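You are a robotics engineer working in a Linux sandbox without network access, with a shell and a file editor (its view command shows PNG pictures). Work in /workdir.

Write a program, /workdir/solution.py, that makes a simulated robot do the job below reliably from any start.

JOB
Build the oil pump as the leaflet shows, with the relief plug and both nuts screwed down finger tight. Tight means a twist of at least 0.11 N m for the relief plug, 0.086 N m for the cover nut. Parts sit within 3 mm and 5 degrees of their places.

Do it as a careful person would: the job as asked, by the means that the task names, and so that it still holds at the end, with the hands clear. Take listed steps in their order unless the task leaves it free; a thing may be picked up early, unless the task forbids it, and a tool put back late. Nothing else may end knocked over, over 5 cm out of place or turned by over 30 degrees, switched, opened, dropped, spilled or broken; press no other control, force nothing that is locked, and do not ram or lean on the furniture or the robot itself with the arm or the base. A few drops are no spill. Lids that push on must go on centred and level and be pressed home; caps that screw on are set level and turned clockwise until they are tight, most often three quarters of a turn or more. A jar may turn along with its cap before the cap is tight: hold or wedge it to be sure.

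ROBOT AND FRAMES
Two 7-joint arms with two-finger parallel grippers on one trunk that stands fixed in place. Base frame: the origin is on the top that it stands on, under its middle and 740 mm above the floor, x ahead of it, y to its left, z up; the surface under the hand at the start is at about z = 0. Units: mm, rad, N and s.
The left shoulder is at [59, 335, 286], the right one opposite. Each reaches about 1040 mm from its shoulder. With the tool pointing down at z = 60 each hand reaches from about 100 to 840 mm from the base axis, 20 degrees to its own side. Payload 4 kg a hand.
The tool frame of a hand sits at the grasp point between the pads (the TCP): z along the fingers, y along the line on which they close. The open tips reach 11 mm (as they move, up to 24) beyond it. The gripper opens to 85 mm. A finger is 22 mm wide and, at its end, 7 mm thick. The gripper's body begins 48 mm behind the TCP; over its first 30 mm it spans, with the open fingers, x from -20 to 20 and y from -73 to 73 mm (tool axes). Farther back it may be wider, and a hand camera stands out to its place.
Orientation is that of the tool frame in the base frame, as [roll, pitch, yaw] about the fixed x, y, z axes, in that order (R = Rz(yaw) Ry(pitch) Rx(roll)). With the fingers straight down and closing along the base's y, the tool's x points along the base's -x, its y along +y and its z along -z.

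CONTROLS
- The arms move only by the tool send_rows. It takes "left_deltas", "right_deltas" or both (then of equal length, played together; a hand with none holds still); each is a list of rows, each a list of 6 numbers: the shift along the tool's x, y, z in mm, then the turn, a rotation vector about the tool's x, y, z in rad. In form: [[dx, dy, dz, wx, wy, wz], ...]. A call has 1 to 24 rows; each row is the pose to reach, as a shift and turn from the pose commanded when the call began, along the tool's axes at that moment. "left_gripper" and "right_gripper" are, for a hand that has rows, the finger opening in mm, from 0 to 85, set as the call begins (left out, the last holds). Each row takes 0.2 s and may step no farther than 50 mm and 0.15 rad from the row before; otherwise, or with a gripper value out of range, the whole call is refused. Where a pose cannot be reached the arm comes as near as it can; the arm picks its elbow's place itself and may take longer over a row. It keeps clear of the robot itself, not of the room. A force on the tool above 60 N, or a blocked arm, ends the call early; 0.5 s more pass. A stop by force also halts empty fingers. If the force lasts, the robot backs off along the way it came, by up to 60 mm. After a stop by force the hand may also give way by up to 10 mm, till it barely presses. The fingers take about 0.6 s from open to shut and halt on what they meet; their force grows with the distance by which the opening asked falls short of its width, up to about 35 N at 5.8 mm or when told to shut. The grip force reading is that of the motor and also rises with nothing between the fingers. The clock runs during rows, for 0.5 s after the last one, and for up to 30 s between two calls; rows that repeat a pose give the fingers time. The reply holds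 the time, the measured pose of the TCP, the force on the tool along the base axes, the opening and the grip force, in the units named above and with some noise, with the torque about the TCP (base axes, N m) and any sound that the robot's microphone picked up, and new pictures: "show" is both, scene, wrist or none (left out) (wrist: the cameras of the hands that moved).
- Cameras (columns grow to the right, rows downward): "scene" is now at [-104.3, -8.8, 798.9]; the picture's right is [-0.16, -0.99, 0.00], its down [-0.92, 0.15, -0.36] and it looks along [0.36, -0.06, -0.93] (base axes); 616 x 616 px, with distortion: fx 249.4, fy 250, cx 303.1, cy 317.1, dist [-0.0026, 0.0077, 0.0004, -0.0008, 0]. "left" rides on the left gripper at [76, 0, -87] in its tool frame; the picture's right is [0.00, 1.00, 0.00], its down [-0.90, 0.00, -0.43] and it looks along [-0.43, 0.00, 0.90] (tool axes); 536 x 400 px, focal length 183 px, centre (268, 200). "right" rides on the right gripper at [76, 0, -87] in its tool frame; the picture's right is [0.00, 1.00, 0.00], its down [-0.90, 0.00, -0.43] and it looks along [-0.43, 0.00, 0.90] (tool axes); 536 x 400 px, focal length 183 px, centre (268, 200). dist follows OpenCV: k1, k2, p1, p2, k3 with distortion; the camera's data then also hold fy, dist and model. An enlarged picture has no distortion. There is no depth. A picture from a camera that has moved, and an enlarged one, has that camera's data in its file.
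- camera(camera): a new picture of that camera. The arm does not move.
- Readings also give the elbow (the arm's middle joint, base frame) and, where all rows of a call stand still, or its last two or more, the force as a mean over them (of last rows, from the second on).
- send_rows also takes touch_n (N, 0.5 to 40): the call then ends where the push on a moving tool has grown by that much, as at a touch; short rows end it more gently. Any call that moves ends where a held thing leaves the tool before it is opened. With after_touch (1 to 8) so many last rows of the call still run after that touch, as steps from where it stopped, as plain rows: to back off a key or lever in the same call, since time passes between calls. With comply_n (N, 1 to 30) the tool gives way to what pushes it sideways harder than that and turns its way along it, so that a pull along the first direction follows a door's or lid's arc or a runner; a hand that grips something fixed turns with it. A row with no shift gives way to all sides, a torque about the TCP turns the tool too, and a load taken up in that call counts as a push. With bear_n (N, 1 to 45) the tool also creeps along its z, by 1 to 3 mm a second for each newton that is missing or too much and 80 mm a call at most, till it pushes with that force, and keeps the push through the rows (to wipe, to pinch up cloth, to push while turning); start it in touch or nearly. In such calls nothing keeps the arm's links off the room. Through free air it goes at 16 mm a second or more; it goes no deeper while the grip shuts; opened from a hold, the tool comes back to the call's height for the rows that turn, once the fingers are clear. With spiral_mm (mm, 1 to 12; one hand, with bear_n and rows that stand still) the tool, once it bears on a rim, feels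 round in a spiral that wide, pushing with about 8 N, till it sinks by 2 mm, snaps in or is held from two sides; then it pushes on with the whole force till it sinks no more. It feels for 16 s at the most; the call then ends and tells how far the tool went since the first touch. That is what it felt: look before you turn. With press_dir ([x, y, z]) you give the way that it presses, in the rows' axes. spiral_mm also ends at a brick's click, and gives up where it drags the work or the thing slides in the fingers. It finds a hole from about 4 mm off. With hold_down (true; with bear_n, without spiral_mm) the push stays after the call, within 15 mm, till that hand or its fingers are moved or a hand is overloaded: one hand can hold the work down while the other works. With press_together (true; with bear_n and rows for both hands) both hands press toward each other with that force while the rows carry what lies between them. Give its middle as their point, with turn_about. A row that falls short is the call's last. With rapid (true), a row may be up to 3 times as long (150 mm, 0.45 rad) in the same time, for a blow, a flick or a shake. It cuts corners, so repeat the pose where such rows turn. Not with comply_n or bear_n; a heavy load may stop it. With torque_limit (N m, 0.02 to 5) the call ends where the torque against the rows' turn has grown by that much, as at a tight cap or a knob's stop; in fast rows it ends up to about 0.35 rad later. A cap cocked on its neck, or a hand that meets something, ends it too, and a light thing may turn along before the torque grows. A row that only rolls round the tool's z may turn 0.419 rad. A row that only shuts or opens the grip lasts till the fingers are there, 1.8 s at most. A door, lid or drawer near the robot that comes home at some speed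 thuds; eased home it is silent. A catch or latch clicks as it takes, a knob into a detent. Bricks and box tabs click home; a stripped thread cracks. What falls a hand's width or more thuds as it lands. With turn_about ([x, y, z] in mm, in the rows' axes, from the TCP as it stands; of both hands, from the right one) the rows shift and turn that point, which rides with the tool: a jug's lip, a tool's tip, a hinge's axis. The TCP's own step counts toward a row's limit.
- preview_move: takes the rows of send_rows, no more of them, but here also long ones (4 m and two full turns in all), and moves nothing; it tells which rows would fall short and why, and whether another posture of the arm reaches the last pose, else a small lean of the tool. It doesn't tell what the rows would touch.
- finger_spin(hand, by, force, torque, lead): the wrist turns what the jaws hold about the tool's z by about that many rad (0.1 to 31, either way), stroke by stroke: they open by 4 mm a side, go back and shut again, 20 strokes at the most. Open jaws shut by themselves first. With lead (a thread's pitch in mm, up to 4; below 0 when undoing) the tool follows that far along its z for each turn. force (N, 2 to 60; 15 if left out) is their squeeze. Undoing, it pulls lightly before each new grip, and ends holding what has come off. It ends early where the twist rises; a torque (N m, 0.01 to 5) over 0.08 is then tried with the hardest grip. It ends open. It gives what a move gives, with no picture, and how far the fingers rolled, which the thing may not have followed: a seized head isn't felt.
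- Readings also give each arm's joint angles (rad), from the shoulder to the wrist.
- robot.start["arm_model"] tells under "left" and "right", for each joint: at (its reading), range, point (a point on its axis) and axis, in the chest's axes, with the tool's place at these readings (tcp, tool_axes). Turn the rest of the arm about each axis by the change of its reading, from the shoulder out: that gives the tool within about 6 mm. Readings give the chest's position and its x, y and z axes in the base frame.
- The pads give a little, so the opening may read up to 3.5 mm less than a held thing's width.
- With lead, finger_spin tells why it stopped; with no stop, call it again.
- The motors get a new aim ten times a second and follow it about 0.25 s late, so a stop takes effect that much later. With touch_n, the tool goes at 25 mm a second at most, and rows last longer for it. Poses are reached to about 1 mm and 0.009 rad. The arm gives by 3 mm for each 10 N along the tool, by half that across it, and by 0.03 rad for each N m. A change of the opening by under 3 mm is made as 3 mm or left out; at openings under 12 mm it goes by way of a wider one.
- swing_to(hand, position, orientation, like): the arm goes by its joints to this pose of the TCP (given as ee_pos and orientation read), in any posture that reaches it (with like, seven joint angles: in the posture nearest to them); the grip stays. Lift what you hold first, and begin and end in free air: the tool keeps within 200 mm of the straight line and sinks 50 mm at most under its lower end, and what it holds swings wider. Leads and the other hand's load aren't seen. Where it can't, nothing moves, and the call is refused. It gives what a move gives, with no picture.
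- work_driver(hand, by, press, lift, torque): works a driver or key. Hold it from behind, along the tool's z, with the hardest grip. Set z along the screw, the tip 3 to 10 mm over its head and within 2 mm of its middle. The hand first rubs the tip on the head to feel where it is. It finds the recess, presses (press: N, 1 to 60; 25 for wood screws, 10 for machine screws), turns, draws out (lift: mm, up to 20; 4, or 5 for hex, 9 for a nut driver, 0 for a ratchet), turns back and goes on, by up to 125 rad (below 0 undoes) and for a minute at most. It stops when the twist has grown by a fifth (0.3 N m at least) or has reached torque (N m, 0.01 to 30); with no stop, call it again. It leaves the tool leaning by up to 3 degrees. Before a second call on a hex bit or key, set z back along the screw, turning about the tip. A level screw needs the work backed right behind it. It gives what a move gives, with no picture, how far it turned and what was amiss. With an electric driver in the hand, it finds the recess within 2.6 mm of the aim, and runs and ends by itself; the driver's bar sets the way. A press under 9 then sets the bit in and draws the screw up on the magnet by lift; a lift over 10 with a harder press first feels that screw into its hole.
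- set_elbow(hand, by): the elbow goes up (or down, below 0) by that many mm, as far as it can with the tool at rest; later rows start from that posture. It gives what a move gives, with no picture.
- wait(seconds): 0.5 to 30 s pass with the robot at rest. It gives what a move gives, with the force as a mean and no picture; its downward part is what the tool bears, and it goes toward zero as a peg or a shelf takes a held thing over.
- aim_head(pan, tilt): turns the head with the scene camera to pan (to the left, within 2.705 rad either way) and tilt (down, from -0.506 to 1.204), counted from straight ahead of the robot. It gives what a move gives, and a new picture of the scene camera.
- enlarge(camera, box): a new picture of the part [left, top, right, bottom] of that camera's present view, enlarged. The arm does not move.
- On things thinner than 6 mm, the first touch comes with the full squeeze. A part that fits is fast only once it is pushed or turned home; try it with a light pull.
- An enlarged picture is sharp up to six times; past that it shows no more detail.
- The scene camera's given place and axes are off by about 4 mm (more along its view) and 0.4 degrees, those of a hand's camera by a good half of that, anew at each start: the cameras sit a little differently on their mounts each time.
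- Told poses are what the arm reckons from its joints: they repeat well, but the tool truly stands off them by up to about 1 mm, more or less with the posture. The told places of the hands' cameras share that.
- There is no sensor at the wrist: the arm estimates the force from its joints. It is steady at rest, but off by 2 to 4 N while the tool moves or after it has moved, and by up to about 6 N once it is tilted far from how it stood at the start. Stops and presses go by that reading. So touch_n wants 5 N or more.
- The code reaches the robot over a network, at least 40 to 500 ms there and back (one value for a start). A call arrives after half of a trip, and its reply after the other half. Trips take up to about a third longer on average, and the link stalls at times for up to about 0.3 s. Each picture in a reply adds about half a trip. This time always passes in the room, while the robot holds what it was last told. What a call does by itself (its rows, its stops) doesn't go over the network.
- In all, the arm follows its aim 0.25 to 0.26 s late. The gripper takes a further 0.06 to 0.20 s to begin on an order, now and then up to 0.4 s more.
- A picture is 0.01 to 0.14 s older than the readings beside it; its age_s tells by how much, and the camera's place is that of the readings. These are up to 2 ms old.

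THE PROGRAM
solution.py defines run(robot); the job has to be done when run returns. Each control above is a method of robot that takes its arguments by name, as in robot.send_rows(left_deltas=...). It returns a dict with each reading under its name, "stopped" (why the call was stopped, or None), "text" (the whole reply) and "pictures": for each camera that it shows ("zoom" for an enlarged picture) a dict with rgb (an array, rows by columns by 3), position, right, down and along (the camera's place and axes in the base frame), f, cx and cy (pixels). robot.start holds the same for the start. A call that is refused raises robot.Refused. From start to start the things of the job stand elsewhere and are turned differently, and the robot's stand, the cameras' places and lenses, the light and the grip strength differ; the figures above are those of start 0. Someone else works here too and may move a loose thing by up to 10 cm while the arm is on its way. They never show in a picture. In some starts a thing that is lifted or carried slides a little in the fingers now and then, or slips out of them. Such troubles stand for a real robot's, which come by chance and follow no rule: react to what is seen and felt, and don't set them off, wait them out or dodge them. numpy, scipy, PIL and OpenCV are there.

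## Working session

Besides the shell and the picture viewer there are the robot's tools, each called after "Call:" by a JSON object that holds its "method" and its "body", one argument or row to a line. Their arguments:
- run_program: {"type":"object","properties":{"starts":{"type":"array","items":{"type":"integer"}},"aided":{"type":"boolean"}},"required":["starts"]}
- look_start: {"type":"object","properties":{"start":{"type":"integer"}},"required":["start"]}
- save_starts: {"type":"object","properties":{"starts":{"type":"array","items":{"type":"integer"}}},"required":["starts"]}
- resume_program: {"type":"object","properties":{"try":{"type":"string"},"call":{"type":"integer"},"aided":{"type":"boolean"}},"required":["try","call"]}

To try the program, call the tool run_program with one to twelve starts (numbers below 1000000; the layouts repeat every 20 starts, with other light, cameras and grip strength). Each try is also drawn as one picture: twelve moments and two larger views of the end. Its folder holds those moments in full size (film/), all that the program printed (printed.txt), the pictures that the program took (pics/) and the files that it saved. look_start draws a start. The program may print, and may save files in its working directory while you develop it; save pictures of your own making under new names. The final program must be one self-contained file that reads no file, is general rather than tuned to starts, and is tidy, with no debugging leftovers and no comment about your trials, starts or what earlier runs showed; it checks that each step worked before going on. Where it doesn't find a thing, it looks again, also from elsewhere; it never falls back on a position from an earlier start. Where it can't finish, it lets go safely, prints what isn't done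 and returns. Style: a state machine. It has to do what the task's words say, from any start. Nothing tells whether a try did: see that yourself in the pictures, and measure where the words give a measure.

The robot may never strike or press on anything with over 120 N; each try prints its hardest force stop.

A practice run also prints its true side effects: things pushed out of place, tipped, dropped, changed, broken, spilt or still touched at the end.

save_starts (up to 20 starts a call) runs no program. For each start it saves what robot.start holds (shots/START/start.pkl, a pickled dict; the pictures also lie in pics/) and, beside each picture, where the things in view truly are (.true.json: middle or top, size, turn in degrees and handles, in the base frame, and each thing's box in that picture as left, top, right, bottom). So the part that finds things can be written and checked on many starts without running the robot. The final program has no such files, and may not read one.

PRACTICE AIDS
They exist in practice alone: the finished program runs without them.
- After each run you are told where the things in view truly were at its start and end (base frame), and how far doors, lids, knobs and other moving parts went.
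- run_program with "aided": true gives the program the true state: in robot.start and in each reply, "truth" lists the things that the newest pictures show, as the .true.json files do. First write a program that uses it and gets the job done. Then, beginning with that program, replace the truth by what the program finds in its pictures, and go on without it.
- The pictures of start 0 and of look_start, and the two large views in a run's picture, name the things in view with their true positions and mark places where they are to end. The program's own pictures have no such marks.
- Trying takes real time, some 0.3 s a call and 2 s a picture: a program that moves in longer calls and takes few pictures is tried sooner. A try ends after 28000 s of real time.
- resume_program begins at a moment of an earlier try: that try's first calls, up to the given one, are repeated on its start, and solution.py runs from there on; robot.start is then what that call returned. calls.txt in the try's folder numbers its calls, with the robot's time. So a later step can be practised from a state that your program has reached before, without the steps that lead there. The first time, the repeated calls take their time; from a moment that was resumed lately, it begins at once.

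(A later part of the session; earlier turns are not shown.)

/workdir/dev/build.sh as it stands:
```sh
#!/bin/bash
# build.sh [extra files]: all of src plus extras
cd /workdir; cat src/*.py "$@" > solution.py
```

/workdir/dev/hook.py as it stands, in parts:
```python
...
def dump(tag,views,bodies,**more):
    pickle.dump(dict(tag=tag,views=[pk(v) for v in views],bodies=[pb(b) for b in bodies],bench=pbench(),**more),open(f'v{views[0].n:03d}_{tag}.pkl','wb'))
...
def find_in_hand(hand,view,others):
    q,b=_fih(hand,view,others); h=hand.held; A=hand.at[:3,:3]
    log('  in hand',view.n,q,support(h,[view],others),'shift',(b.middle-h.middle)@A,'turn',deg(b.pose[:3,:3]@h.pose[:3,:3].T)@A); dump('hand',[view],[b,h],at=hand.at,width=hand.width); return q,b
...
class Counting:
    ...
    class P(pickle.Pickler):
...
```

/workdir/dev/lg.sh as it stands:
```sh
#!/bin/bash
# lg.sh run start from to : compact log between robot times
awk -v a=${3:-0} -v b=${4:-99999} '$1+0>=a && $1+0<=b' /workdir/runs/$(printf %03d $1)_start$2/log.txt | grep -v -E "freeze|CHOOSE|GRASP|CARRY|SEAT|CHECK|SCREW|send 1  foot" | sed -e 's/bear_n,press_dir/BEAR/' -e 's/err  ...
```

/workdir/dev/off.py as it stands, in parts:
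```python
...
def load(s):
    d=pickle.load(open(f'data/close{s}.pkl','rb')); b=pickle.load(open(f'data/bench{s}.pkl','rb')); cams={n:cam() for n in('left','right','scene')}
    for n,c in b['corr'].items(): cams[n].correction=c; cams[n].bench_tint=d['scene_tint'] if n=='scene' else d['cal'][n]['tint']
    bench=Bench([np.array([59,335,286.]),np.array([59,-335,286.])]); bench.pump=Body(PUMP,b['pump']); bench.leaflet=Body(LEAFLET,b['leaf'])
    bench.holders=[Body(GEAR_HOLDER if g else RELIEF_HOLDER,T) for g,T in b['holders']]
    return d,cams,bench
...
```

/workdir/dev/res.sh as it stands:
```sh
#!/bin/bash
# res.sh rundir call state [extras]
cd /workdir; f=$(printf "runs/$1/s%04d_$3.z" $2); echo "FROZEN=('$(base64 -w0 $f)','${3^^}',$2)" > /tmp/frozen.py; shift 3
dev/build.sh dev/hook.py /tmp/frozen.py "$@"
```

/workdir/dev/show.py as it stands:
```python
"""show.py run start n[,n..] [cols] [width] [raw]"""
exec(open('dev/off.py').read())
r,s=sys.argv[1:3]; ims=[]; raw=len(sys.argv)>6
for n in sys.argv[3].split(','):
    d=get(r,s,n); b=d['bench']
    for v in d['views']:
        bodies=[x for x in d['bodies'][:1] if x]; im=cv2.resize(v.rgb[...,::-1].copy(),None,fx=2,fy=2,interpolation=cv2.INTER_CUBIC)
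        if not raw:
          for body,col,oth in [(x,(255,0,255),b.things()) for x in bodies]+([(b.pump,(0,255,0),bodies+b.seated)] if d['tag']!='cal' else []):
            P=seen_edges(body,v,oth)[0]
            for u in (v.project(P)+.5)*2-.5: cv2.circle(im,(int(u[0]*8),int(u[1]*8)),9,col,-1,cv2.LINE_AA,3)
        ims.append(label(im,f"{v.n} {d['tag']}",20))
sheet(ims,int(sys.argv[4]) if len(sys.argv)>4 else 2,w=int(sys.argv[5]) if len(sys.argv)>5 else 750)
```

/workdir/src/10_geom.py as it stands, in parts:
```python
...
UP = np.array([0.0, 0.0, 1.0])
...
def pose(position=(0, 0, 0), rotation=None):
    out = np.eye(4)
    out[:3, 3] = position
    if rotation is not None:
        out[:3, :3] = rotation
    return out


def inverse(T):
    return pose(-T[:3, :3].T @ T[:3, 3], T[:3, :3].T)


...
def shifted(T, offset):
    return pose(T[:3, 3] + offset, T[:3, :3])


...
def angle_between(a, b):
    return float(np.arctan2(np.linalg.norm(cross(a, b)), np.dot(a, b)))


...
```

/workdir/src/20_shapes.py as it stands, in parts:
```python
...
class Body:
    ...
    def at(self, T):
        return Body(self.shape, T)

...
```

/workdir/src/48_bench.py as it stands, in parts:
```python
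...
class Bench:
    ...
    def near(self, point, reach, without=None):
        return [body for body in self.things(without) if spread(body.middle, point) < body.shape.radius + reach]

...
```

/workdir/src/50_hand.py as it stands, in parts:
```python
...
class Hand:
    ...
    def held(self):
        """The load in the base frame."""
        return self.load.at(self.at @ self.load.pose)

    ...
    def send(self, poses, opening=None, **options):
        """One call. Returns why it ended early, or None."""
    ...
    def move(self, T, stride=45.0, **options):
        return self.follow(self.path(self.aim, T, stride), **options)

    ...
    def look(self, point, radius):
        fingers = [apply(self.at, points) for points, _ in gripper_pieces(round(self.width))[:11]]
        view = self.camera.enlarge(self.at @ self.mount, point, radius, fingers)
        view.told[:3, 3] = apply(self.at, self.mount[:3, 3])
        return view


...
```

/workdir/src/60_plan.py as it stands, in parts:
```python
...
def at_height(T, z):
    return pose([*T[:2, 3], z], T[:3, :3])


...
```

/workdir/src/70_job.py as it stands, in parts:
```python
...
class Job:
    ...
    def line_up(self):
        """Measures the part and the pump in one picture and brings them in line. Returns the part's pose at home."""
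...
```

```bash
cd /workdir && python3 dev/show.py 26 4 65,80 2 800 raw
```

```text
(no output)
```

View /workdir/dev/v.png

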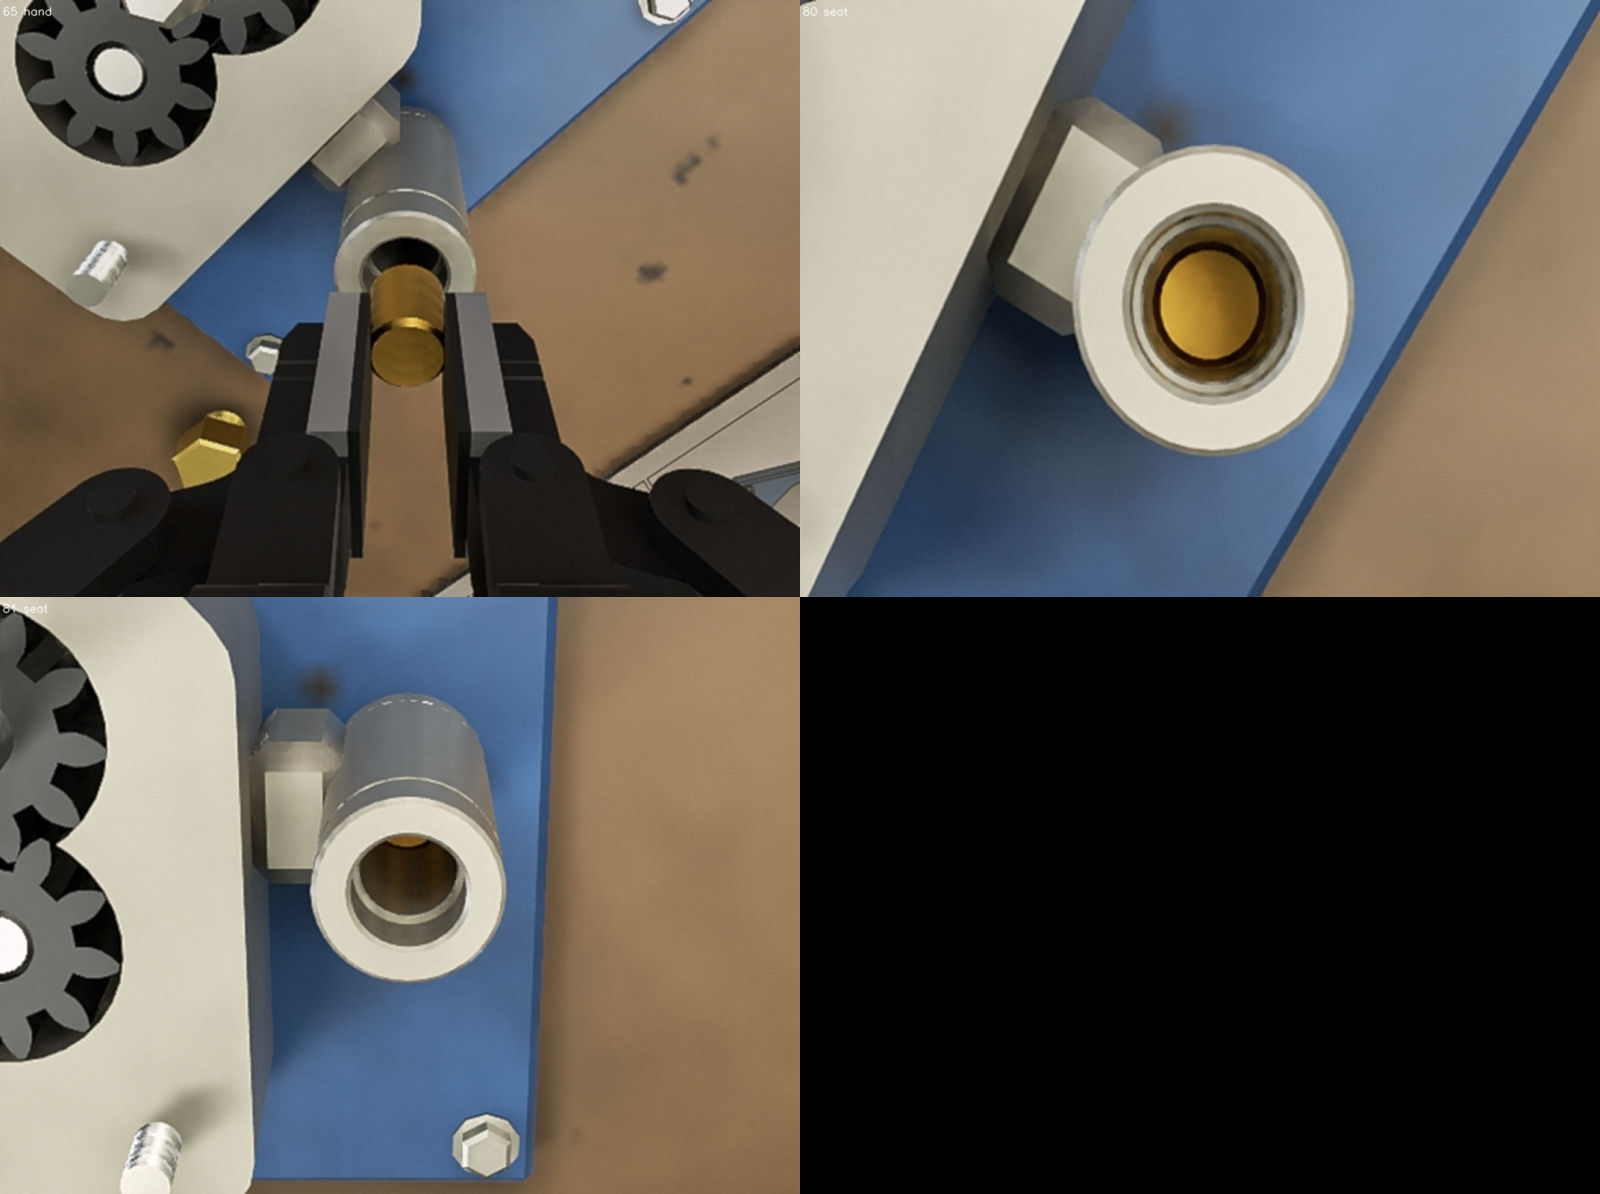

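```bash
cd /workdir && grep -n TROUBLE runs/026_start5/log.txt | cut -c1-100 | head -12; dev/lg.sh 26 5 470 900 190 | grep -v -E "pump 0" | head -80
```

```text
40: 301.9 TROUBLE carry Trouble('the right hand was stopped on its way: stopped in row 4 (right hand
46: 304.2 TROUBLE set_down Trouble('the idler gear has left the fingers')
57: 344.1 TROUBLE carry Trouble('the right hand was stopped on its way: stopped in row 4 (right hand
97: 464.2 TROUBLE grasp Trouble('the right hand was stopped on its way: right hand out of reach, app
158: 588.5 TROUBLE grasp Trouble('the fingers did not close on the relief plug')
167: 627.0 TROUBLE grasp Trouble('the fingers did not close on the relief plug')
176: 665.6 TROUBLE grasp Trouble('the fingers did not close on the relief plug')
308:1291.0 TROUBLE carry Trouble('the left hand was stopped on its way: stopped in row 8 (left hand)
313:1309.0 TROUBLE choose Trouble('there is no way to take the cover nut')
318:1329.6 TROUBLE choose Trouble('there is no way to take the cover nut')
323:1351.4 TROUBLE choose Trouble('there is no way to take the cover nut')
328:1372.0 TROUBLE choose Trouble('there is no way to take the cover nut')
 491.1 hover 68 0.73 [1.25 -0.09 -0.1 ] [0.01 0.98 0.09]
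 494.4 send 8 touch_n at [219.05 106.19 29.6 ] w 26.70 F [-0.9 -0.2 -0.7] 
 495.7 PREVIEW [159.84 91.64 26.56] right hand would fall short: row 10, 14, 15, 16, 17, 18, 19, 20, 21, 22, 23, 24 (row 10: the arm would meet the robot's body; short by 5.0 mm and 0.279 ra
 495.7 PREVIEW [159.84 91.64 26.56] right hand would fall short: row 8, 14, 15, 16, 17, 18, 19, 20, 21, 22, 23, 24 (row 8: the arm would meet the robot's body; short by 2.0 mm and 0.122 rad;
 495.7 PREVIEW [159.84 91.64 26.56] right hand would fall short: row 9, 11, 12, 14, 15, 16, 17, 18, 19, 20, 21, 22, 23, 24 (row 9: the arm would meet the robot's body; short by 5.0 mm and 0.
 495.7 PREVIEW [156.72 120. 26.56] right hand would fall short: row 6, 9, 11, 12, 13, 14, 15, 16, 17, 18, 19, 20, 21, 22, 23, 24 (row 6: the arm would meet the robot's body; short by 3.0 mm 
 495.7 PREVIEW [156.72 120. 26.56] right hand would fall short: row 7, 9, 11, 12, 13, 14, 15, 16, 17, 18, 19, 20, 21, 22, 23, 24 (row 7: the arm would meet the robot's body; short by 1.0 mm 
 495.7 PREVIEW [156.72 120. 26.56] right hand would fall short: row 11, 13, 14, 15, 16, 17, 18, 19, 20, 21, 22, 23, 24 (row 11: the arm would meet the robot's body; short by 5.0 mm and 0.192
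 511.9 send 18 foot [-143.92 69.36 210.92] w 12.50 F [0. 0.7 0.5] 
 515.9 send 17 foot [-169.17 159.21 46.43] w 12.50 F [0.3 -0.7 1. ] 
 515.9 SET_DOWN relief spring right
 515.9 in hand 69 0.72 0.58 shift [0.09 -0.22 0.4 ] turn [-0.58 1.26 -1. ]
 518.1 send 5 touch_n foot [-169.05 159.49 31.59] w 12.50 F [0.2 0.1 1.3] 
 543.5 spot 70 spring [460. 200. 16.] 2.00 -> spring [459.19 199.04 16. ] t0 0.80
 543.5 plan right seat spring [459.19 199.04 16. ] t0 lean 0.00 w 13 27.00 tips 20.00
 549.8 hover 73 0.88 [-0.01 -0.09 -0.01] [-0.51 -0.06 0. ]
 553.2 send 8 touch_n at [458.85 199.89 44.8 ] w 26.70 F [0.3 1.1 1.5] 
 558.4 send 15 foot [-0.01 66.31 85.49] w 12.50 F [0.1 -0.1 0.3] 
 558.4 in hand 74 0.76 0.76 shift [0.01 0.11 0.21] turn [0.02 -0.09 -0. ]
 560.2 send 3 foot [-0.32 66.16 80.77] w 12.50 F [0.5 -0.2 0.1] 
 563.3 send 12 BEAR foot [-0.62 66.26 59.57] w 12.50 F [-2.6 -0.5 10.9] 
 573.7 in seat 75 0.80 [-0.6 0.32 0.4 ] turn [0.04 -0.15 0. ] colour 1.00
 573.7 plan right STAGE plug [218.07 4.83 11.07] t90 lean 0.41 w 25.40 39.40 tips 3.10
 581.5 hover 77 0.80 [-0.16 0.17 -0.18] [-0.08 -0.12 0.03]
 584.9 send 8 touch_n at [212.95 4.59 33.4 ] w 40.00 F [0. -0.4 0. ] 
 588.5 TROUBLE grasp Trouble('the fingers did not close on the relief plug')
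 588.5 RECOVER relief plug right
 594.0 spots 78 [('plung', 217, 7, 1.0)]
 605.5 spot 79 plunger [217.77 7.39 12. ] 1.00 -> plug [218.58 6.98 11.05] t90 0.70
 605.5 plan right STAGE plug [218.58 6.98 11.05] t90 lean 0.25 w 25.40 39.40 tips 3.10
 620.6 hover 82 0.75 [-0.25 -0.09 -0.2 ] [0.02 -0.17 0.12]
 623.9 send 8 touch_n at [214.05 6.29 33.7 ] w 39.10 F [-0.7 0.1 0.8] 
 627.0 TROUBLE grasp Trouble('the fingers did not close on the relief plug')
 627.0 RECOVER relief plug right
 633.0 spots 83 [('plung', 218, 7, 1.0)]
 644.4 spot 84 plunger [218.18 7.79 12. ] 1.00 -> plug [218.74 7.51 11.09] t91 0.71
 644.4 plan right STAGE plug [218.74 7.51 11.09] t91 lean 0.52 w 25.40 39.40 tips 3.10
 659.5 hover 87 0.75 [0.06 -0.03 -0.18] [-0.08 -0.07 -0.24]
 662.8 send 8 touch_n at [214.25 7.29 33.4 ] w 40.00 F [0. 0.2 1.2] 
 665.6 TROUBLE grasp Trouble('the fingers did not close on the relief plug')
 665.6 RECOVER relief plug right
 671.3 spots 88 [('plung', 218, 8, 1.0)]
 682.8 spot 89 plunger [218.65 8.94 12. ] 1.00 -> plug [219.21 8.64 11.05] t90 0.68
 682.8 plan right STAGE plug [219.21 8.64 11.05] t90 lean 0.42 w 25.40 39.40 tips 3.10
 698.3 hover 92 0.75 [-0.17 0.19 -0.21] [-0.17 -0.39 0.8 ]
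 701.6 send 8 touch_n at [214.85 8.49 33. ] w 39.70 F [-0.8 -0.5 0.2] 
 705.5 send 8 foot [30.22 -110.2 26.4 ] w 22.90 F [0.2 -1. 0.8] 
 705.5 SET_DOWN relief plug right
 705.5 in hand 93 0.61 0.25 shift [-2.2 -0.4 5.64] turn [0.19 0.58 -0.49]
 707.5 send 4 touch_n foot [30.25 -110.46 11.8 ] w 22.90 F [-0.9 0.8 0. ] 
 723.6 spot 94 plug [180. 0. 11.] 2.00 -> plug [177.39 4. 11.07] t90 0.64
 723.6 plan right STAGE plug [177.39 4. 11.07] t90 lean 0.37 w 25.40 39.40 tips 3.10
 730.5 hover 97 0.80 [0.3 -0.06 -0.08] [-0.02 0.38 -0.19]
 733.9 send 8 touch_n at [174.35 3.79 32.8 ] w 40.00 F [1. 0. 0.2] 
 740.6 send 22 foot [-170.94 130.17 28.03] w 22.90 F [0.7 0.8 -0.7] 
 740.6 SET_DOWN relief plug right
 740.6 in hand 98 0.60 0.21 shift [-1.27 0.81 5.38] turn [-0.16 2.51 0.57]
 742.8 send 5 touch_n foot [-170.18 129.79 10.96] w 22.90 F [-0.6 0. 0.8] 
 765.3 spot 99 plug [420. 200. 11.] 2.00 -> plug [420.38 203.24 11.1 ] t91 0.62
 765.3 plan right STAGE plug [420.38 203.24 11.1 ] t91 lean 45.52 w 25.40 39.40 tips 5.97
 779.2 hover 102 0.81 [0.18 -0.38 -0.13] [-0.02 -0.02 0.07]
 782.5 send 8 touch_n at [399.85 202.79 27.4 ] w 39.70 F [-1. 0.8 0.1] 
 787.8 send 12 foot [-172.37 127.91 33.43] w 25.20 F [-0.4 -0.1 1.6] 
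 790.7 send 11 foot [-170.01 119.6 14.36] w 25.20 F [-0.4 -0.5 1. ] 
 790.7 SET_DOWN relief plug right
 790.7 in hand 103 0.86 0.84 shift [-0.29 0.02 0.33] turn [-0.02 -0.67 0. ]
 792.9 send 5 touch_n foot [-169.9 119.45 0.28] w 25.20 F [-0.8 -0.6 1.3] 
 814.6 spot 104 plug [420. 200. 10.4] 2.00 -> plug [419.49 200.09 10.4 ] t0 0.76
 814.6 plan right seat plug [419.49 200.09 10.4 ] t0 lean 0.00 w 22 36.00 tips 10.60
 820.4 hover 107 0.71 [-0.03 0.06 -0.3 ] [0.01 0.32 -0.24]
 823.8 send 8 touch_n at [419.05 200.29 34.2 ] w 36.50 F [-0.1 -0.8 0.5] 
 829.0 send 15 foot [0.08 65.8 85.11] w 22.00 F [0.1 0.1 -0.4] 
 829.0 in hand 108 0.83 0.79 shift [-0.4 0.15 0.4 ] turn [0. -0.13 0.12]
 830.9 send 3 foot [-0.33 65.44 80.61] w 22.00 F [-0.3 0. 0.2] 
 832.6 send 5 BEAR foot [-0.03 66.12 76.62] w 22.00 F [-0.8 -1.8 10.1] 
 839.3 send 14 BEAR foot [0.26 65.93 75.51] w 22.00 F [-0.6 -4.5 8.3] 
 841.6 send 4 foot [0.26 65.93 75.61] w 22.00 F [2.4 -2.5 -3.9] 
```

```bash
cd /workdir && dev/lg.sh 26 5 285 375 190 | grep -v -E "pump 0" | head -40; echo ......; dev/lg.sh 26 5 1200 1345 190 | grep -v -E "pump 0" | head -50; echo; dev/lg.sh 26 4 300 330 190;  dev/lg.sh 26 4 880 935 190
```

```text
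 290.1 in seat 47 0.73 [-0.11 -0.04 -0.48] turn [0.03 0.1 -0.54] colour 1.00
 290.1 plan right seat gear [449.17 31.15 12.5 ] t0 lean 0.00 w 38.40 52.40 tips 16.50
 295.2 hover 49 0.79 [0.02 -0.02 -0.02] [0.06 0.14 -0.18]
 298.5 send 8 touch_n at [448.65 30.49 39.2 ] w 52.50 F [-1.5 0.3 0.1] 
 301.9 send 21 foot [-1.14 149.47 80.28] w 18.30 F [0.6 -0.8 0.5] stopped in row 4 (right hand): the held thing left the tool
 301.9 TROUBLE carry Trouble('the right hand was stopped on its way: stopped in row 4 (right hand): the held thing left the tool; the commanded pose is now the measured one')
 301.9 RECOVER idler gear right
 304.2 send 7 foot [-0.64 149.07 14.98] w 0.00 F [0.8 1.2 0.6] 
 304.2 SET_DOWN idler gear right
 304.2 in hand 50 0.27 0.11 shift [-4.95 -0.08 -7.24] turn [0.21 -27.64 0.4 ]
 304.2 TROUBLE set_down Trouble('the idler gear has left the fingers')
 304.2 RECOVER idler gear right
 310.8 spots 51 [('gear', 455, 24, 0.8)]
 327.0 spot 52 gear [455.95 24.13 25. ] 0.76 -> gear [455.34 24.48 12.5 ] t0 0.72
 327.0 plan right seat gear [455.34 24.48 12.5 ] t0 lean 0.00 w 38.40 52.40 tips 16.50
 337.4 hover 55 0.80 [-0.14 -0.01 0.04] [-0.04 -0.01 -0.02]
 340.7 send 8 touch_n at [455.65 24.29 39.6 ] w 52.50 F [0.4 0.7 0.1] 
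 344.1 send 18 foot [5.47 154.94 79.94] w 0.00 F [-0.5 0.1 -0.5] stopped in row 4 (right hand): the held thing left the tool
 344.1 TROUBLE carry Trouble('the right hand was stopped on its way: stopped in row 4 (right hand): the held thing left the tool; the commanded pose is now the measured one')
 344.1 RECOVER idler gear right
 349.4 spots 56 [('gear', 456, 24, 0.7)]
 361.0 spot 57 gear [456.14 24.83 25. ] 0.73 -> gear [455.85 25.45 12.5 ] t0 0.70
 361.0 plan right seat gear [455.85 25.45 12.5 ] t0 lean 0.00 w 38.40 52.40 tips 16.50
......
1228.8 spin (24.0, 1.25, 0.15) foot [51.69 23.95 64.31] tilt 0.59 w 21.20 15.71 6 None
1264.7 spin (24.0, 1.25, 0.15) foot [52.01 23.91 63.61] tilt 0.21 w 21.20 3.65 4 the twist at the wrist rose to the torque asked for
1275.0 in seat 123 0.83 [0.03 -0.22 -0.21] turn [0.22 0.15 48.28] colour 1.00
1275.0 plan left STAGE nut [361.19 -69.92 7.53] t100 lean 10.31 w 16.80 30.80 tips -1.50
1284.3 hover 125 0.68 [-0.07 -0.36 -0.11] [0.21 -0.08 0.31]
1287.7 send 8 touch_n at [361.1 -77.4 29.1] w 30.40 F [-1.6 -0.7 0.6] 
1291.0 send 16 foot [123.93 93.25 23.3 ] w 0.00 F [-1.2 0.8 -1.5] stopped in row 8 (left hand): the held thing left the tool
1291.0 TROUBLE carry Trouble('the left hand was stopped on its way: stopped in row 8 (left hand): the held thing left the tool; the commanded pose is now the measured one')
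1291.0 RECOVER cover nut left
1297.3 spots 126 [('plung', 375, -101, 1.0)]
1309.0 spot 127 plunger [375.97 -101.97 12. ] 1.00 -> nut [375.72 -102.42 6. ] t180 0.70
1309.0 TROUBLE choose Trouble('there is no way to take the cover nut')
1309.0 RECOVER cover nut left
1318.1 spots 130 [('plung', 375, -102, 1.0)]
1329.6 spot 131 plunger [375.97 -102.43 12. ] 1.00 -> nut [375.61 -102.25 6. ] t180 0.68
1329.6 TROUBLE choose Trouble('there is no way to take the cover nut')
1329.6 RECOVER cover nut left
1340.0 spots 134 [('plung', 375, -102, 1.0)]

 300.2 in seat 48 0.73 [0.32 0.21 0.3 ] turn [0.05 -0.16 -0.9 ] colour 1.00
 300.2 plan right seat gear [273.49 331.94 19.36] t23 lean 12.73 w 38.40 52.40 tips 14.97
 306.1 hover 50 0.79 [0.32 -0.29 0.04] [-0.09 -0.06 -0.1 ]
 309.8 send 8 touch_n at [268.31 331.27 46.9 ] w 52.50 F [-1.7 0.2 5. ] 
 314.4 send 21 foot [-112.75 -8.32 98.43] w 0.00 F [-0.8 1.4 0.8] stopped in row 9 (right hand): the held thing left the tool
 314.4 TROUBLE carry Trouble('the right hand was stopped on its way: stopped in row 9 (right hand): the held thing left the tool; the commanded pose is now the measured one')
 314.4 RECOVER idler gear right
 320.5 spots 51 [('gear', 235, 157, 0.8)]
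 881.0 in seat 88 0.88 [-0.26 -0.17 -0.44] turn [0.35 -0.14 60.67] colour 1.00
 881.0 plan right seat cover [522.11 270.78 14. ] t0 lean 15.00 w 26 40.00 tips 13.22
 886.6 hover 90 0.82 [-0.09 0.1 0.19] [-0.25 0.24 0.11]
 890.4 send 8 touch_n at [520.61 282.97 39.1 ] w 39.70 F [-1.5 -1.1 2.7] 
 893.8 send 20 foot [-225.27 209.09 54.27] w 0.00 F [-0.2 0.7 2. ] stopped in row 4 (right hand): the held thing left the tool
 893.8 TROUBLE carry Trouble('the right hand was stopped on its way: stopped in row 4 (right hand): the held thing left the tool; the commanded pose is now the measured one')
 893.8 RECOVER pump cover right
 899.5 spots 91 [('cover', 523, 277, 0.8)]
 920.3 spot 92 cover [523.52 277.97 8. ] 0.85 -> cover [524.58 277.08 14. ] t0 0.71
 920.3 plan left seat cover [524.58 277.08 14. ] t0 lean 0.00 w 26 40.00 tips 11.50
```

```bash
cd /workdir && grep -n TROUBLE runs/026_start6/log.txt | cut -c1-100 | head -12; dev/lg.sh 26 6 60 425 170 | grep -v -E "pump 0" | head -50; dev/lg.sh 26 6 500 800 170 | grep -v -E "pump 0|in hand|send [345] " | head -60
```

```text
58: 370.5 TROUBLE grasp Trouble('the fingers did not close on the relief plunger')
106: 504.0 TROUBLE seat Trouble('the relief plunger does not go in')
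159: 620.1 TROUBLE seat Trouble('the relief plunger does not go in')
 83.9 cal 12 [200.29 129.66 -0. ] -90.30 0.77 [1.38 -0.55 -0.86] [0.06 0.14 0.05]
 83.9 MAP drive gear right
 83.9 spots 1 [('gear', 380, 351, 0.8), ('gear', 329, 391, 0.9), ('gear', 55, 526, 0.5), ('sprin', 108, 188, 0.7), ('cover', 391, 359, 0.3), ('cover', 367, 252, 0.8), ('c
 101.8 spot 17 cover [382.94 239.53 8. ] 0.91 -> cover [386.47 231.2 14. ] t0 0.78
 121.8 spot 20 gear [387.15 353.1 25. ] 0.94 -> gear [394.53 357.83 12.5 ] t0 0.65
 147.1 spot 23 gear [329.47 391.21 25. ] 0.90 -> gear [329.84 390.73 43. ] t0 0.69
 166.5 spot 27 plunger [123.97 71.61 12. ] 0.89 -> plunger [123.39 71.88 10. ] t0 0.79
 184.2 spot 31 plunger [274.45 -147.48 12. ] 0.94 -> plug [271.98 -146.99 10.4 ] t0 0.69
 209.4 spot 34 plunger [154.45 -207.95 12. ] 0.87 -> nut [155.92 -210.08 6. ] t0 0.77
 244.4 spot 38 spring [107.04 186.36 15. ] 0.84 -> spring [106.75 185.76 16. ] t0 0.89
 244.4 SURVEY drive gear right
 252.4 MAP drive gear None
 252.4 spots 43 []
 264.5 spots 49 [('plung', 93, 23, 0.9)]
 280.1 spot 50 plunger [93.67 23.2 12. ] 0.88 -> nut [88.68 17.67 6. ] t0 0.81
 280.1 plan left seat gear [329.84 390.73 43. ] t0 lean 0.00 w 12 26.00 tips 54.00
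 290.4 hover 54 0.78 [0.12 0.27 -0.03] [-0.3 0.02 0.32]
 293.6 send 8 touch_n at [330. 391.4 78.6] w 25.50 F [1. -1.2 -0.4] 
 298.8 send 17 foot [-17.07 0.2 64.07] w 11.70 F [0.3 0.9 -2.9] 
 298.8 in hand 55 0.68 0.66 shift [0.07 -0.06 0.19] turn [0.02 -0.1 0.11]
 301.4 send 5 foot [-17.63 0.56 47.09] w 11.70 F [-0.2 -0.9 -2.6] 
 305.0 send 15 BEAR foot [-17.23 0.46 17.79] w 11.70 F [-1.5 0.2 7.6] 
 315.6 in seat 56 0.73 [-0.01 -0.27 -0.3 ] turn [-0.03 0.18 -0.39] colour 1.00
 315.6 plan left seat gear [394.53 357.83 12.5 ] t0 lean 0.00 w 38.40 52.40 tips 16.50
 325.4 hover 58 0.80 [0.26 -0.07 -0.07] [-0.11 -0.12 0.37]
 328.5 send 8 touch_n at [393.9 357.6 39.3] w 52.80 F [1. -1.1 -0.1] 
 335.2 send 21 foot [16.78 -0.63 63.63] w 38.40 F [0.2 -1. -2.4] 
 335.2 in hand 59 0.82 0.80 shift [-0.19 -0.08 0.27] turn [-0.01 -0.32 0.03]
 337.5 send 3 foot [17.32 -0.66 59.26] w 38.40 F [0.6 -0.1 -1.3] 
 340.1 send 10 BEAR foot [17.06 0.03 40.36] w 38.40 F [-1.1 2.3 12.1] 
 355.2 in seat 60 0.70 [-0.21 0.28 -0.66] turn [0.33 0.12 -1.69] colour 1.00
 355.2 plan left seat plunger [123.39 71.88 10. ] t0 lean 0.00 w 14 28.00 tips 14.50
 365.1 hover 62 0.88 [0.68 0.14 -0.15] [-0.16 0.21 -0. ]
 368.2 send 8 touch_n at [123.7 73.1 38.2] w 27.60 F [0.3 -0.3 -0.5] 
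 370.5 TROUBLE grasp Trouble('the fingers did not close on the relief plunger')
 370.5 RECOVER relief plunger left
 376.8 spots 63 [('plung', 38, 122, 0.9)]
 400.2 spot 64 plunger [38.72 122.38 12. ] 0.89 -> plunger [39.54 121.67 10. ] t0 0.90
 400.2 plan right seat plunger [39.54 121.67 10. ] t0 lean 0.00 w 14 28.00 tips 14.50
 421.4 hover 68 0.89 [0.19 -0.24 -0.07] [-0.13 0.21 0. ]
 424.5 send 8 touch_n at [39.46 122.34 38.8 ] w 27.60 F [1.2 -0.1 0.8] 
 501.7 send 6 BEAR foot [1.81 65.47 67.34] w 13.50 F [-2.7 1.4 9.5] 
 504.0 TROUBLE seat Trouble('the relief plunger does not go in')
 504.0 RECOVER relief plunger right
 509.6 send 21 foot [7.52 -159.64 14.34] w 13.50 F [0.1 -0.2 -0.9] 
 509.6 SET_DOWN relief plunger right
 530.5 spot 75 plunger [39.73 121.43 9.93] 2.00 -> plunger [39.14 122.5 10. ] t0 0.82
 530.5 plan right seat plunger [39.14 122.5 10. ] t0 lean 0.00 w 14 28.00 tips 14.50
 536.8 hover 78 0.88 [0.11 -0.35 -0.09] [0.04 0.12 -0. ]
 539.8 send 8 touch_n at [39.46 122.54 38.8 ] w 27.60 F [-1.9 -1. -1. ] 
 545.6 send 19 foot [0.08 66.37 86.81] w 13.50 F [-0.2 -2.4 -0.4] 
 550.1 send 11 BEAR foot [-0.83 66.58 74.87] w 13.50 F [-1.4 -1.5 9.1] 
 570.3 send 6 BEAR foot [0.13 65.61 67.08] w 13.50 F [-1.2 5.3 9.5] 
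 578.8 send 11 BEAR foot [-0.65 65.83 66.79] w 13.50 F [-1.9 -2.8 10.1] 
 598.8 send 6 BEAR foot [-0.12 64.84 66.87] w 13.50 F [0.3 -0.8 10. ] 
 607.2 send 11 BEAR foot [-0.96 66.14 67.11] w 13.50 F [-2. -0.2 10.2] 
 617.8 send 7 BEAR foot [-1.25 65.41 67.1 ] w 13.50 F [-1.4 -2.2 10.6] 
 620.1 TROUBLE seat Trouble('the relief plunger does not go in')
 620.1 RECOVER relief plunger right
 624.7 send 19 foot [8.16 -160.38 15.03] w 13.50 F [-0.9 0.5 0.8] 
 624.7 SET_DOWN relief plunger right
 642.7 spot 85 plunger [39.25 122.14 9.91] 2.00 -> plunger [39.21 120.74 10. ] t0 0.84
 642.7 plan right seat plunger [39.21 120.74 10. ] t0 lean 0.00 w 14 28.00 tips 14.50
 647.5 hover 88 0.90 [-0.15 0.09 -0.14] [-0.05 -0.21 -0. ]
 650.5 send 8 touch_n at [38.96 120.24 39.9 ] w 27.60 F [-1.5 -0.4 0. ] 
 656.4 send 19 foot [-0.02 65.52 86.16] w 14.10 F [0.4 -0.8 -0.8] 
 660.7 send 11 BEAR foot [-0.63 65.85 75.51] w 14.10 F [-1.5 -0.5 10.2] 
 680.8 send 6 BEAR foot [-1.44 64.71 66.21] w 13.50 F [-2.6 -4.8 10.2] 
 690.2 in seat 90 0.63 [-0.35 -0.1 49.12] turn [-0.35 0.03 -0. ] colour 1.00
 690.2 plan right seat plunger [265.56 130.36 77.12] t0 lean 0.35 w 14 28.00 tips 14.50
 693.9 hover 92 0.68 [-0.23 1.08 0.1 ] [-0.52 -0.16 0. ]
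 697.0 send 8 touch_n at [265.56 132.04 105.8 ] w 28.50 F [-0.5 0.8 -0.5] 
 700.6 send 9 foot [-0.51 66.04 86.42] w 13.50 F [-3. -1.5 -1.5] 
 706.6 send 11 BEAR foot [-0.58 66.02 65.01] w 13.50 F [-1.2 -1.3 9.4] 
 715.5 in seat 95 0.82 [-0.29 -0.19 -1.29] turn [-0.08 0.01 -0. ] colour 1.00
 715.5 plan right seat spring [106.75 185.76 16. ] t0 lean 0.00 w 13 27.00 tips 20.00
 720.2 hover 97 0.89 [-0.69 0.33 -0.05] [-0.32 -0.38 0. ]
 723.2 send 8 touch_n at [106.46 186.14 44.4 ] w 27.30 F [-1.5 1.2 0.8] 
 728.6 send 18 foot [-0.2 66.42 85.96] w 12.90 F [-1.2 -1.2 0.2] 
 733.2 send 12 BEAR foot [-1.04 66.17 59.68] w 12.90 F [-3.9 -1.8 10.3] 
 742.8 in seat 99 0.77 [0.67 0.36 -2.37] turn [0.21 -0.05 -0. ] colour 1.00
 742.8 plan right seat plug [271.98 -146.99 10.4 ] t0 lean 0.00 w 22 36.00 tips 12.10
 747.5 hover 101 0.80 [0.34 -0.23 -0.16] [-0.05 0.1 -0.09]
 750.6 send 8 touch_n at [271.46 -147.36 37.1 ] w 36.30 F [-0.3 -0.5 -0.5] 
 756.1 send 18 foot [-0.07 65.21 85.84] w 21.90 F [-1.2 -0.2 -0.8] 
 765.8 send 14 BEAR foot [0.03 66.57 75.47] w 21.90 F [2.5 -0.9 8.4] 
```

```bash
cd /workdir && ls runs/026_start4/s*.z | tr '\n' ' ' | sed 's/runs.026_start4.//g'; grep -c "freeze failed" runs/026_start4/log.txt; grep -n "SEAT relief plunger" runs/026_start4/log.txt; sed -n '185,196p' runs/026_start4/calls.txt | cut -c1-160
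```

```text
s0044_find.z s0054_find.z s0064_find.z s0073_find.z s0082_find.z s0091_find.z s0100_find.z s0110_find.z s0120_find.z s0129_choose.z s0129_find.z s0136_seat.z s0142_check.z s0149_choose.z s0149_find.z s0157_find.z s0161_find.z s0171_choose.z s0171_find.z s0180_set_down.z s0184_find.z s0195_choose.z s0195_find.z s0203_seat.z s0209_check.z s0217_choose.z s0217_find.z s0224_seat.z s0257_set_down.z s0261_find.z s0271_choose.z s0271_find.z s0279_seat.z s0309_check.z s0316_choose.z s0316_find.z s0323_seat.z s0333_check.z s0340_choose.z s0340_find.z s0347_seat.z s0355_screw.z s0359_check.z s0366_choose.z s0366_find.z s0374_find.z s0378_find.z s0388_choose.z s0388_find.z s0398_seat.z s0404_check.z s0412_choose.z s0412_find.z s0419_set_down.z s0423_find.z s0433_choose.z s0433_find.z s0440_seat.z s0448_screw.z s0453_check.z s0461_choose.z s0461_find.z s0468_set_down.z s0472_find.z s0482_choose.z s0482_find.z s0490_seat.z s0498_screw.z s0503_check.z 0
81: 459.2 SEAT relief plunger right
134: 596.7 SEAT relief plunger right
185 377.9 s preview_move
186 382.1 s send_rows
187 383.5 s send_rows
188 383.8 s enlarge
189 384.4 s preview_move
190 389.3 s send_rows
191 393.9 s send_rows
192 394.2 s enlarge
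193 394.8 s preview_move
194 399.6 s send_rows
195 399.9 s enlarge
196 403.7 s preview_move
```

```bash
cd /workdir && cat > /tmp/x1.py <<'E'

def experiment(j):
    hand,step=j.hand,j.step; home=j.line_up(); P=j.bench.pump.pose[:3,:3]
    for dx,dy in itertools.product((0,-.6,.6,-1.2,1.2),repeat=2):
        T=shifted(at_height(home,81.5),P@[dx,dy,0])
        hand.move(T@inverse(hand.load.pose),8,rest=2); a=(hand.held.pose[:3,3]-home[:3,3])@P
        hand.send([hand.aim]*11,bear_n=7,press_dir=[0,0,1.]); b=(hand.held.pose[:3,3]-home[:3,3])@P; F=np.array(hand.reply[f'{hand.side}_ft_force'])@P
        if (dx,dy)==(0,0): dump('x',[hand.look(hand.held.middle,30)],[hand.held])
        hand.move(shifted(hand.aim,UP*(86-hand.held.pose[2,3])),10,rest=2)
        v=hand.look(hand.held.middle,55); q,h=find_in_hand(hand,v,j.bench.near(home[:3,3],80)); d=(h.pose[:3,3]-hand.held.pose[:3,3])@P
        print(dx,dy,a[:2],b[:2],'z %.1f'%(b[2]+18),F,'seen',d,'tilt %.1f'%np.degrees(angle_between(h.axis,UP)),hand.width)
    print('tool x in pump',hand.at[:3,0]@P)
E
dev/res.sh 026_start4 224 seat /tmp/x1.py
```

```text
(no output)
```

Call:
{"method": "resume_program", "body": {
  "try": "026_start4",
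  "call": 224
}}

```text
start 4: the program ran to its end; ended at 628 s after 102 calls; force stops 0; side effects: op plunger is still touched; picture: runs/027_start4/film.png
truly, at the start (base frame, mm): drive gear middle [448.0, -99.0, 43.0], turned 0.0 degrees; idler gear middle [275.0, 331.0, 19.0], turned 156.0 degrees; relief plunger middle [184.0, 101.0, 10.0], turned 138.0 degrees; relief spring middle [345.0, -283.0, 16.0], turned -109.0 degrees; pump cover middle [523.0, 270.0, 14.0], turned -96.0 degrees; relief plug middle [396.0, -89.0, 11.0], turned -35.0 degrees; cover nut middle [288.0, -216.0, 16.0], turned -145.0 degrees; cover nut middle [321.0, 100.0, 18.0], turned -167.0 degrees; pump gear holder middle [304.0, 252.0, 13.0], turned -120.0 degrees; leaflet middle [599.0, -117.0, 133.0], turned -90.0 degrees; relief valve holder middle [241.0, -192.0, 11.0], turned -90.0 degrees; oil filter middle [680.0, 430.0, 55.0], turned -90.0 degrees
truly, at the end (base frame, mm): drive gear middle [300.0, 47.0, 61.0], turned 29.0 degrees; idler gear middle [300.0, 13.0, 45.0], turned -155.0 degrees; relief plunger middle [367.0, 28.0, 95.0], turned 119.0 degrees; relief spring middle [345.0, -283.0, 16.0], turned -109.0 degrees; pump cover middle [523.0, 270.0, 14.0], turned -96.0 degrees; relief plug middle [396.0, -89.0, 11.0], turned -35.0 degrees; cover nut middle [288.0, -216.0, 16.0], turned -145.0 degrees; cover nut middle [321.0, 100.0, 18.0], turned -167.0 degrees; pump gear holder middle [304.0, 252.0, 13.0], turned -121.0 degrees; leaflet middle [599.0, -117.0, 133.0], turned -90.0 degrees; relief valve holder middle [241.0, -192.0, 11.0], turned -90.0 degrees
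0 0 [-0.37  0.71] [-1.01  0.64] z 76.9 [ 0.7 -1.6  7.5] seen [ 0.04 -0.08 -0.04] tilt 0.2 14.1
0 -0.6 [-0.28 -0.46] [-0.55  0.07] z 77.1 [1.5 0.1 6. ] seen [ 0.21 -0.11  0.08] tilt 0.3 14.1
0 0.6 [-0.07  0.61] [-0.61  0.77] z 77.0 [-0.6 -0.4  7.9] seen [ 0.09 -0.02  0.06] tilt 0.4 14.1
0 -1.2 [ 0.5  -1.16] [-0.3  -0.45] z 76.6 [1.8 1.4 7. ] seen [0.21 0.04 0.19] tilt 0.1 14.1
0 1.2 [-0.43  1.14] [-0.53  1.34] z 68.4 [-0.7 -1.1  2.5] seen [ 0.14  0.04 -0.01] tilt 0.4 14.1
-0.6 0 [ 0.22 -0.21] [-0.38 -0.41] z 70.6 [-0.1  1.5  2.9] seen [0.11 0.09 0.11] tilt 0.3 14.1
-0.6 -0.6 [-0.46 -0.2 ] [-0.36 -0.5 ] z 66.9 [0.2 0.2 3.1] seen [ 0.1   0.09 -0.  ] tilt 0.1 14.1
-0.6 0.6 [-0.22  1.05] [-0.12  0.65] z 70.3 [-0.9  0.3  2.2] seen [ 0.04  0.03 -0.14] tilt 0.3 13.7
-0.6 -1.2 [-1.01 -1.45] [-0.71 -1.35] z 69.3 [-0.6 -0.9  3.2] seen [ 0.11  0.02 -0.06] tilt 0.3 13.7
-0.6 1.2 [-0.36  0.72] [-0.86  1.42] z 70.8 [ 0.2 -1.   2.6] seen [ 0.08  0.01 -0.13] tilt 0.1 13.7
0.6 0 [0.54 0.12] [0.64 0.22] z 70.2 [ 0.4 -0.1  3.2] seen [ 0.03  0.05 -0.05] tilt 0.1 13.7
0.6 -0.6 [ 0.94 -1.08] [ 0.64 -1.08] z 70.0 [ 0.3 -0.9  3.1] seen [ 0.09  0.03 -0.08] tilt 0.1 13.7
0.6 0.6 [0.38 0.85] [0.73 0.6 ] z 70.1 [ 0.4 -0.7  2.9] seen [-0.02  0.06 -0.15] tilt 0.4 13.7
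0.6 -1.2 [ 0.61 -0.41] [ 0.71 -1.21] z 69.9 [-1.1 -0.3  2.5] seen [0.16 0.06 0.02] tilt 0.1 13.7
0.6 1.2 [0.31 1.39] [0.11 1.09] z 69.4 [-0.2  0.5  2.2] seen [0.1  0.2  0.06] tilt 0.1 13.7
-1.2 0 [-1.12  0.38] [-0.59 -0.29] z 70.2 [-0.1  0.3  2. ] seen [ 0.09 -0.11 -0.06] tilt 0.1 13.7
-1.2 -0.6 [-0.99 -0.49] [-1.29  0.31] z 67.9 [ 0.5 -0.8  3.1] seen [ 0.01 -0.09 -0.17] tilt 0.0 13.7
-1.2 0.6 [-1.49  0.21] [-1.24  0.55] z 68.3 [-0.1  0.1  2.7] seen [0.17 0.1  0.12] tilt 0.1 13.7
-1.2 -1.2 [-1.19 -1.95] [-0.79 -1.45] z 68.7 [-0.1  0.3  2.6] seen [ 0.02  0.05 -0.05] tilt 0.0 13.7
-1.2 1.2 [-1.19  1.15] [-1.29  1.25] z 70.5 [ 0.3 -1.   3.2] seen [ 0.07  0.15 -0.08] tilt 0.2 13.7
1.2 0 [0.98 0.06] [ 0.58 -0.24] z 69.5 [0.7 0.6 2.7] seen [ 0.01  0.09 -0.12] tilt 0.5 13.7
1.2 -0.6 [ 1.68 -0.52] [ 1.08 -0.02] z 68.4 [ 0.5 -0.2  2.7] seen [ 0.14 -0.01 -0.05] tilt 0.1 13.7
1.2 0.6 [1.37 0.25] [ 1.2  -0.14] z 68.5 [-2.7  0.2  3.8] seen [-0.03 -0.03 -0.11] tilt 0.1 13.7
1.2 -1.2 [ 1.97 -0.75] [ 1.2  -0.75] z 69.4 [-2.8  0.2  2.3] seen [-0.08 -0.05 -0.03] tilt 0.1 13.7
1.2 1.2 [1.67 1.25] [1.19 0.77] z 71.6 [-2.5 -1.6  3.2] seen [ 0.05 -0.1   0.14] tilt 0.3 13.7
tool x in pump [-0.71 -0.71 -0.01]
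clock 627 views 27 real 173
```

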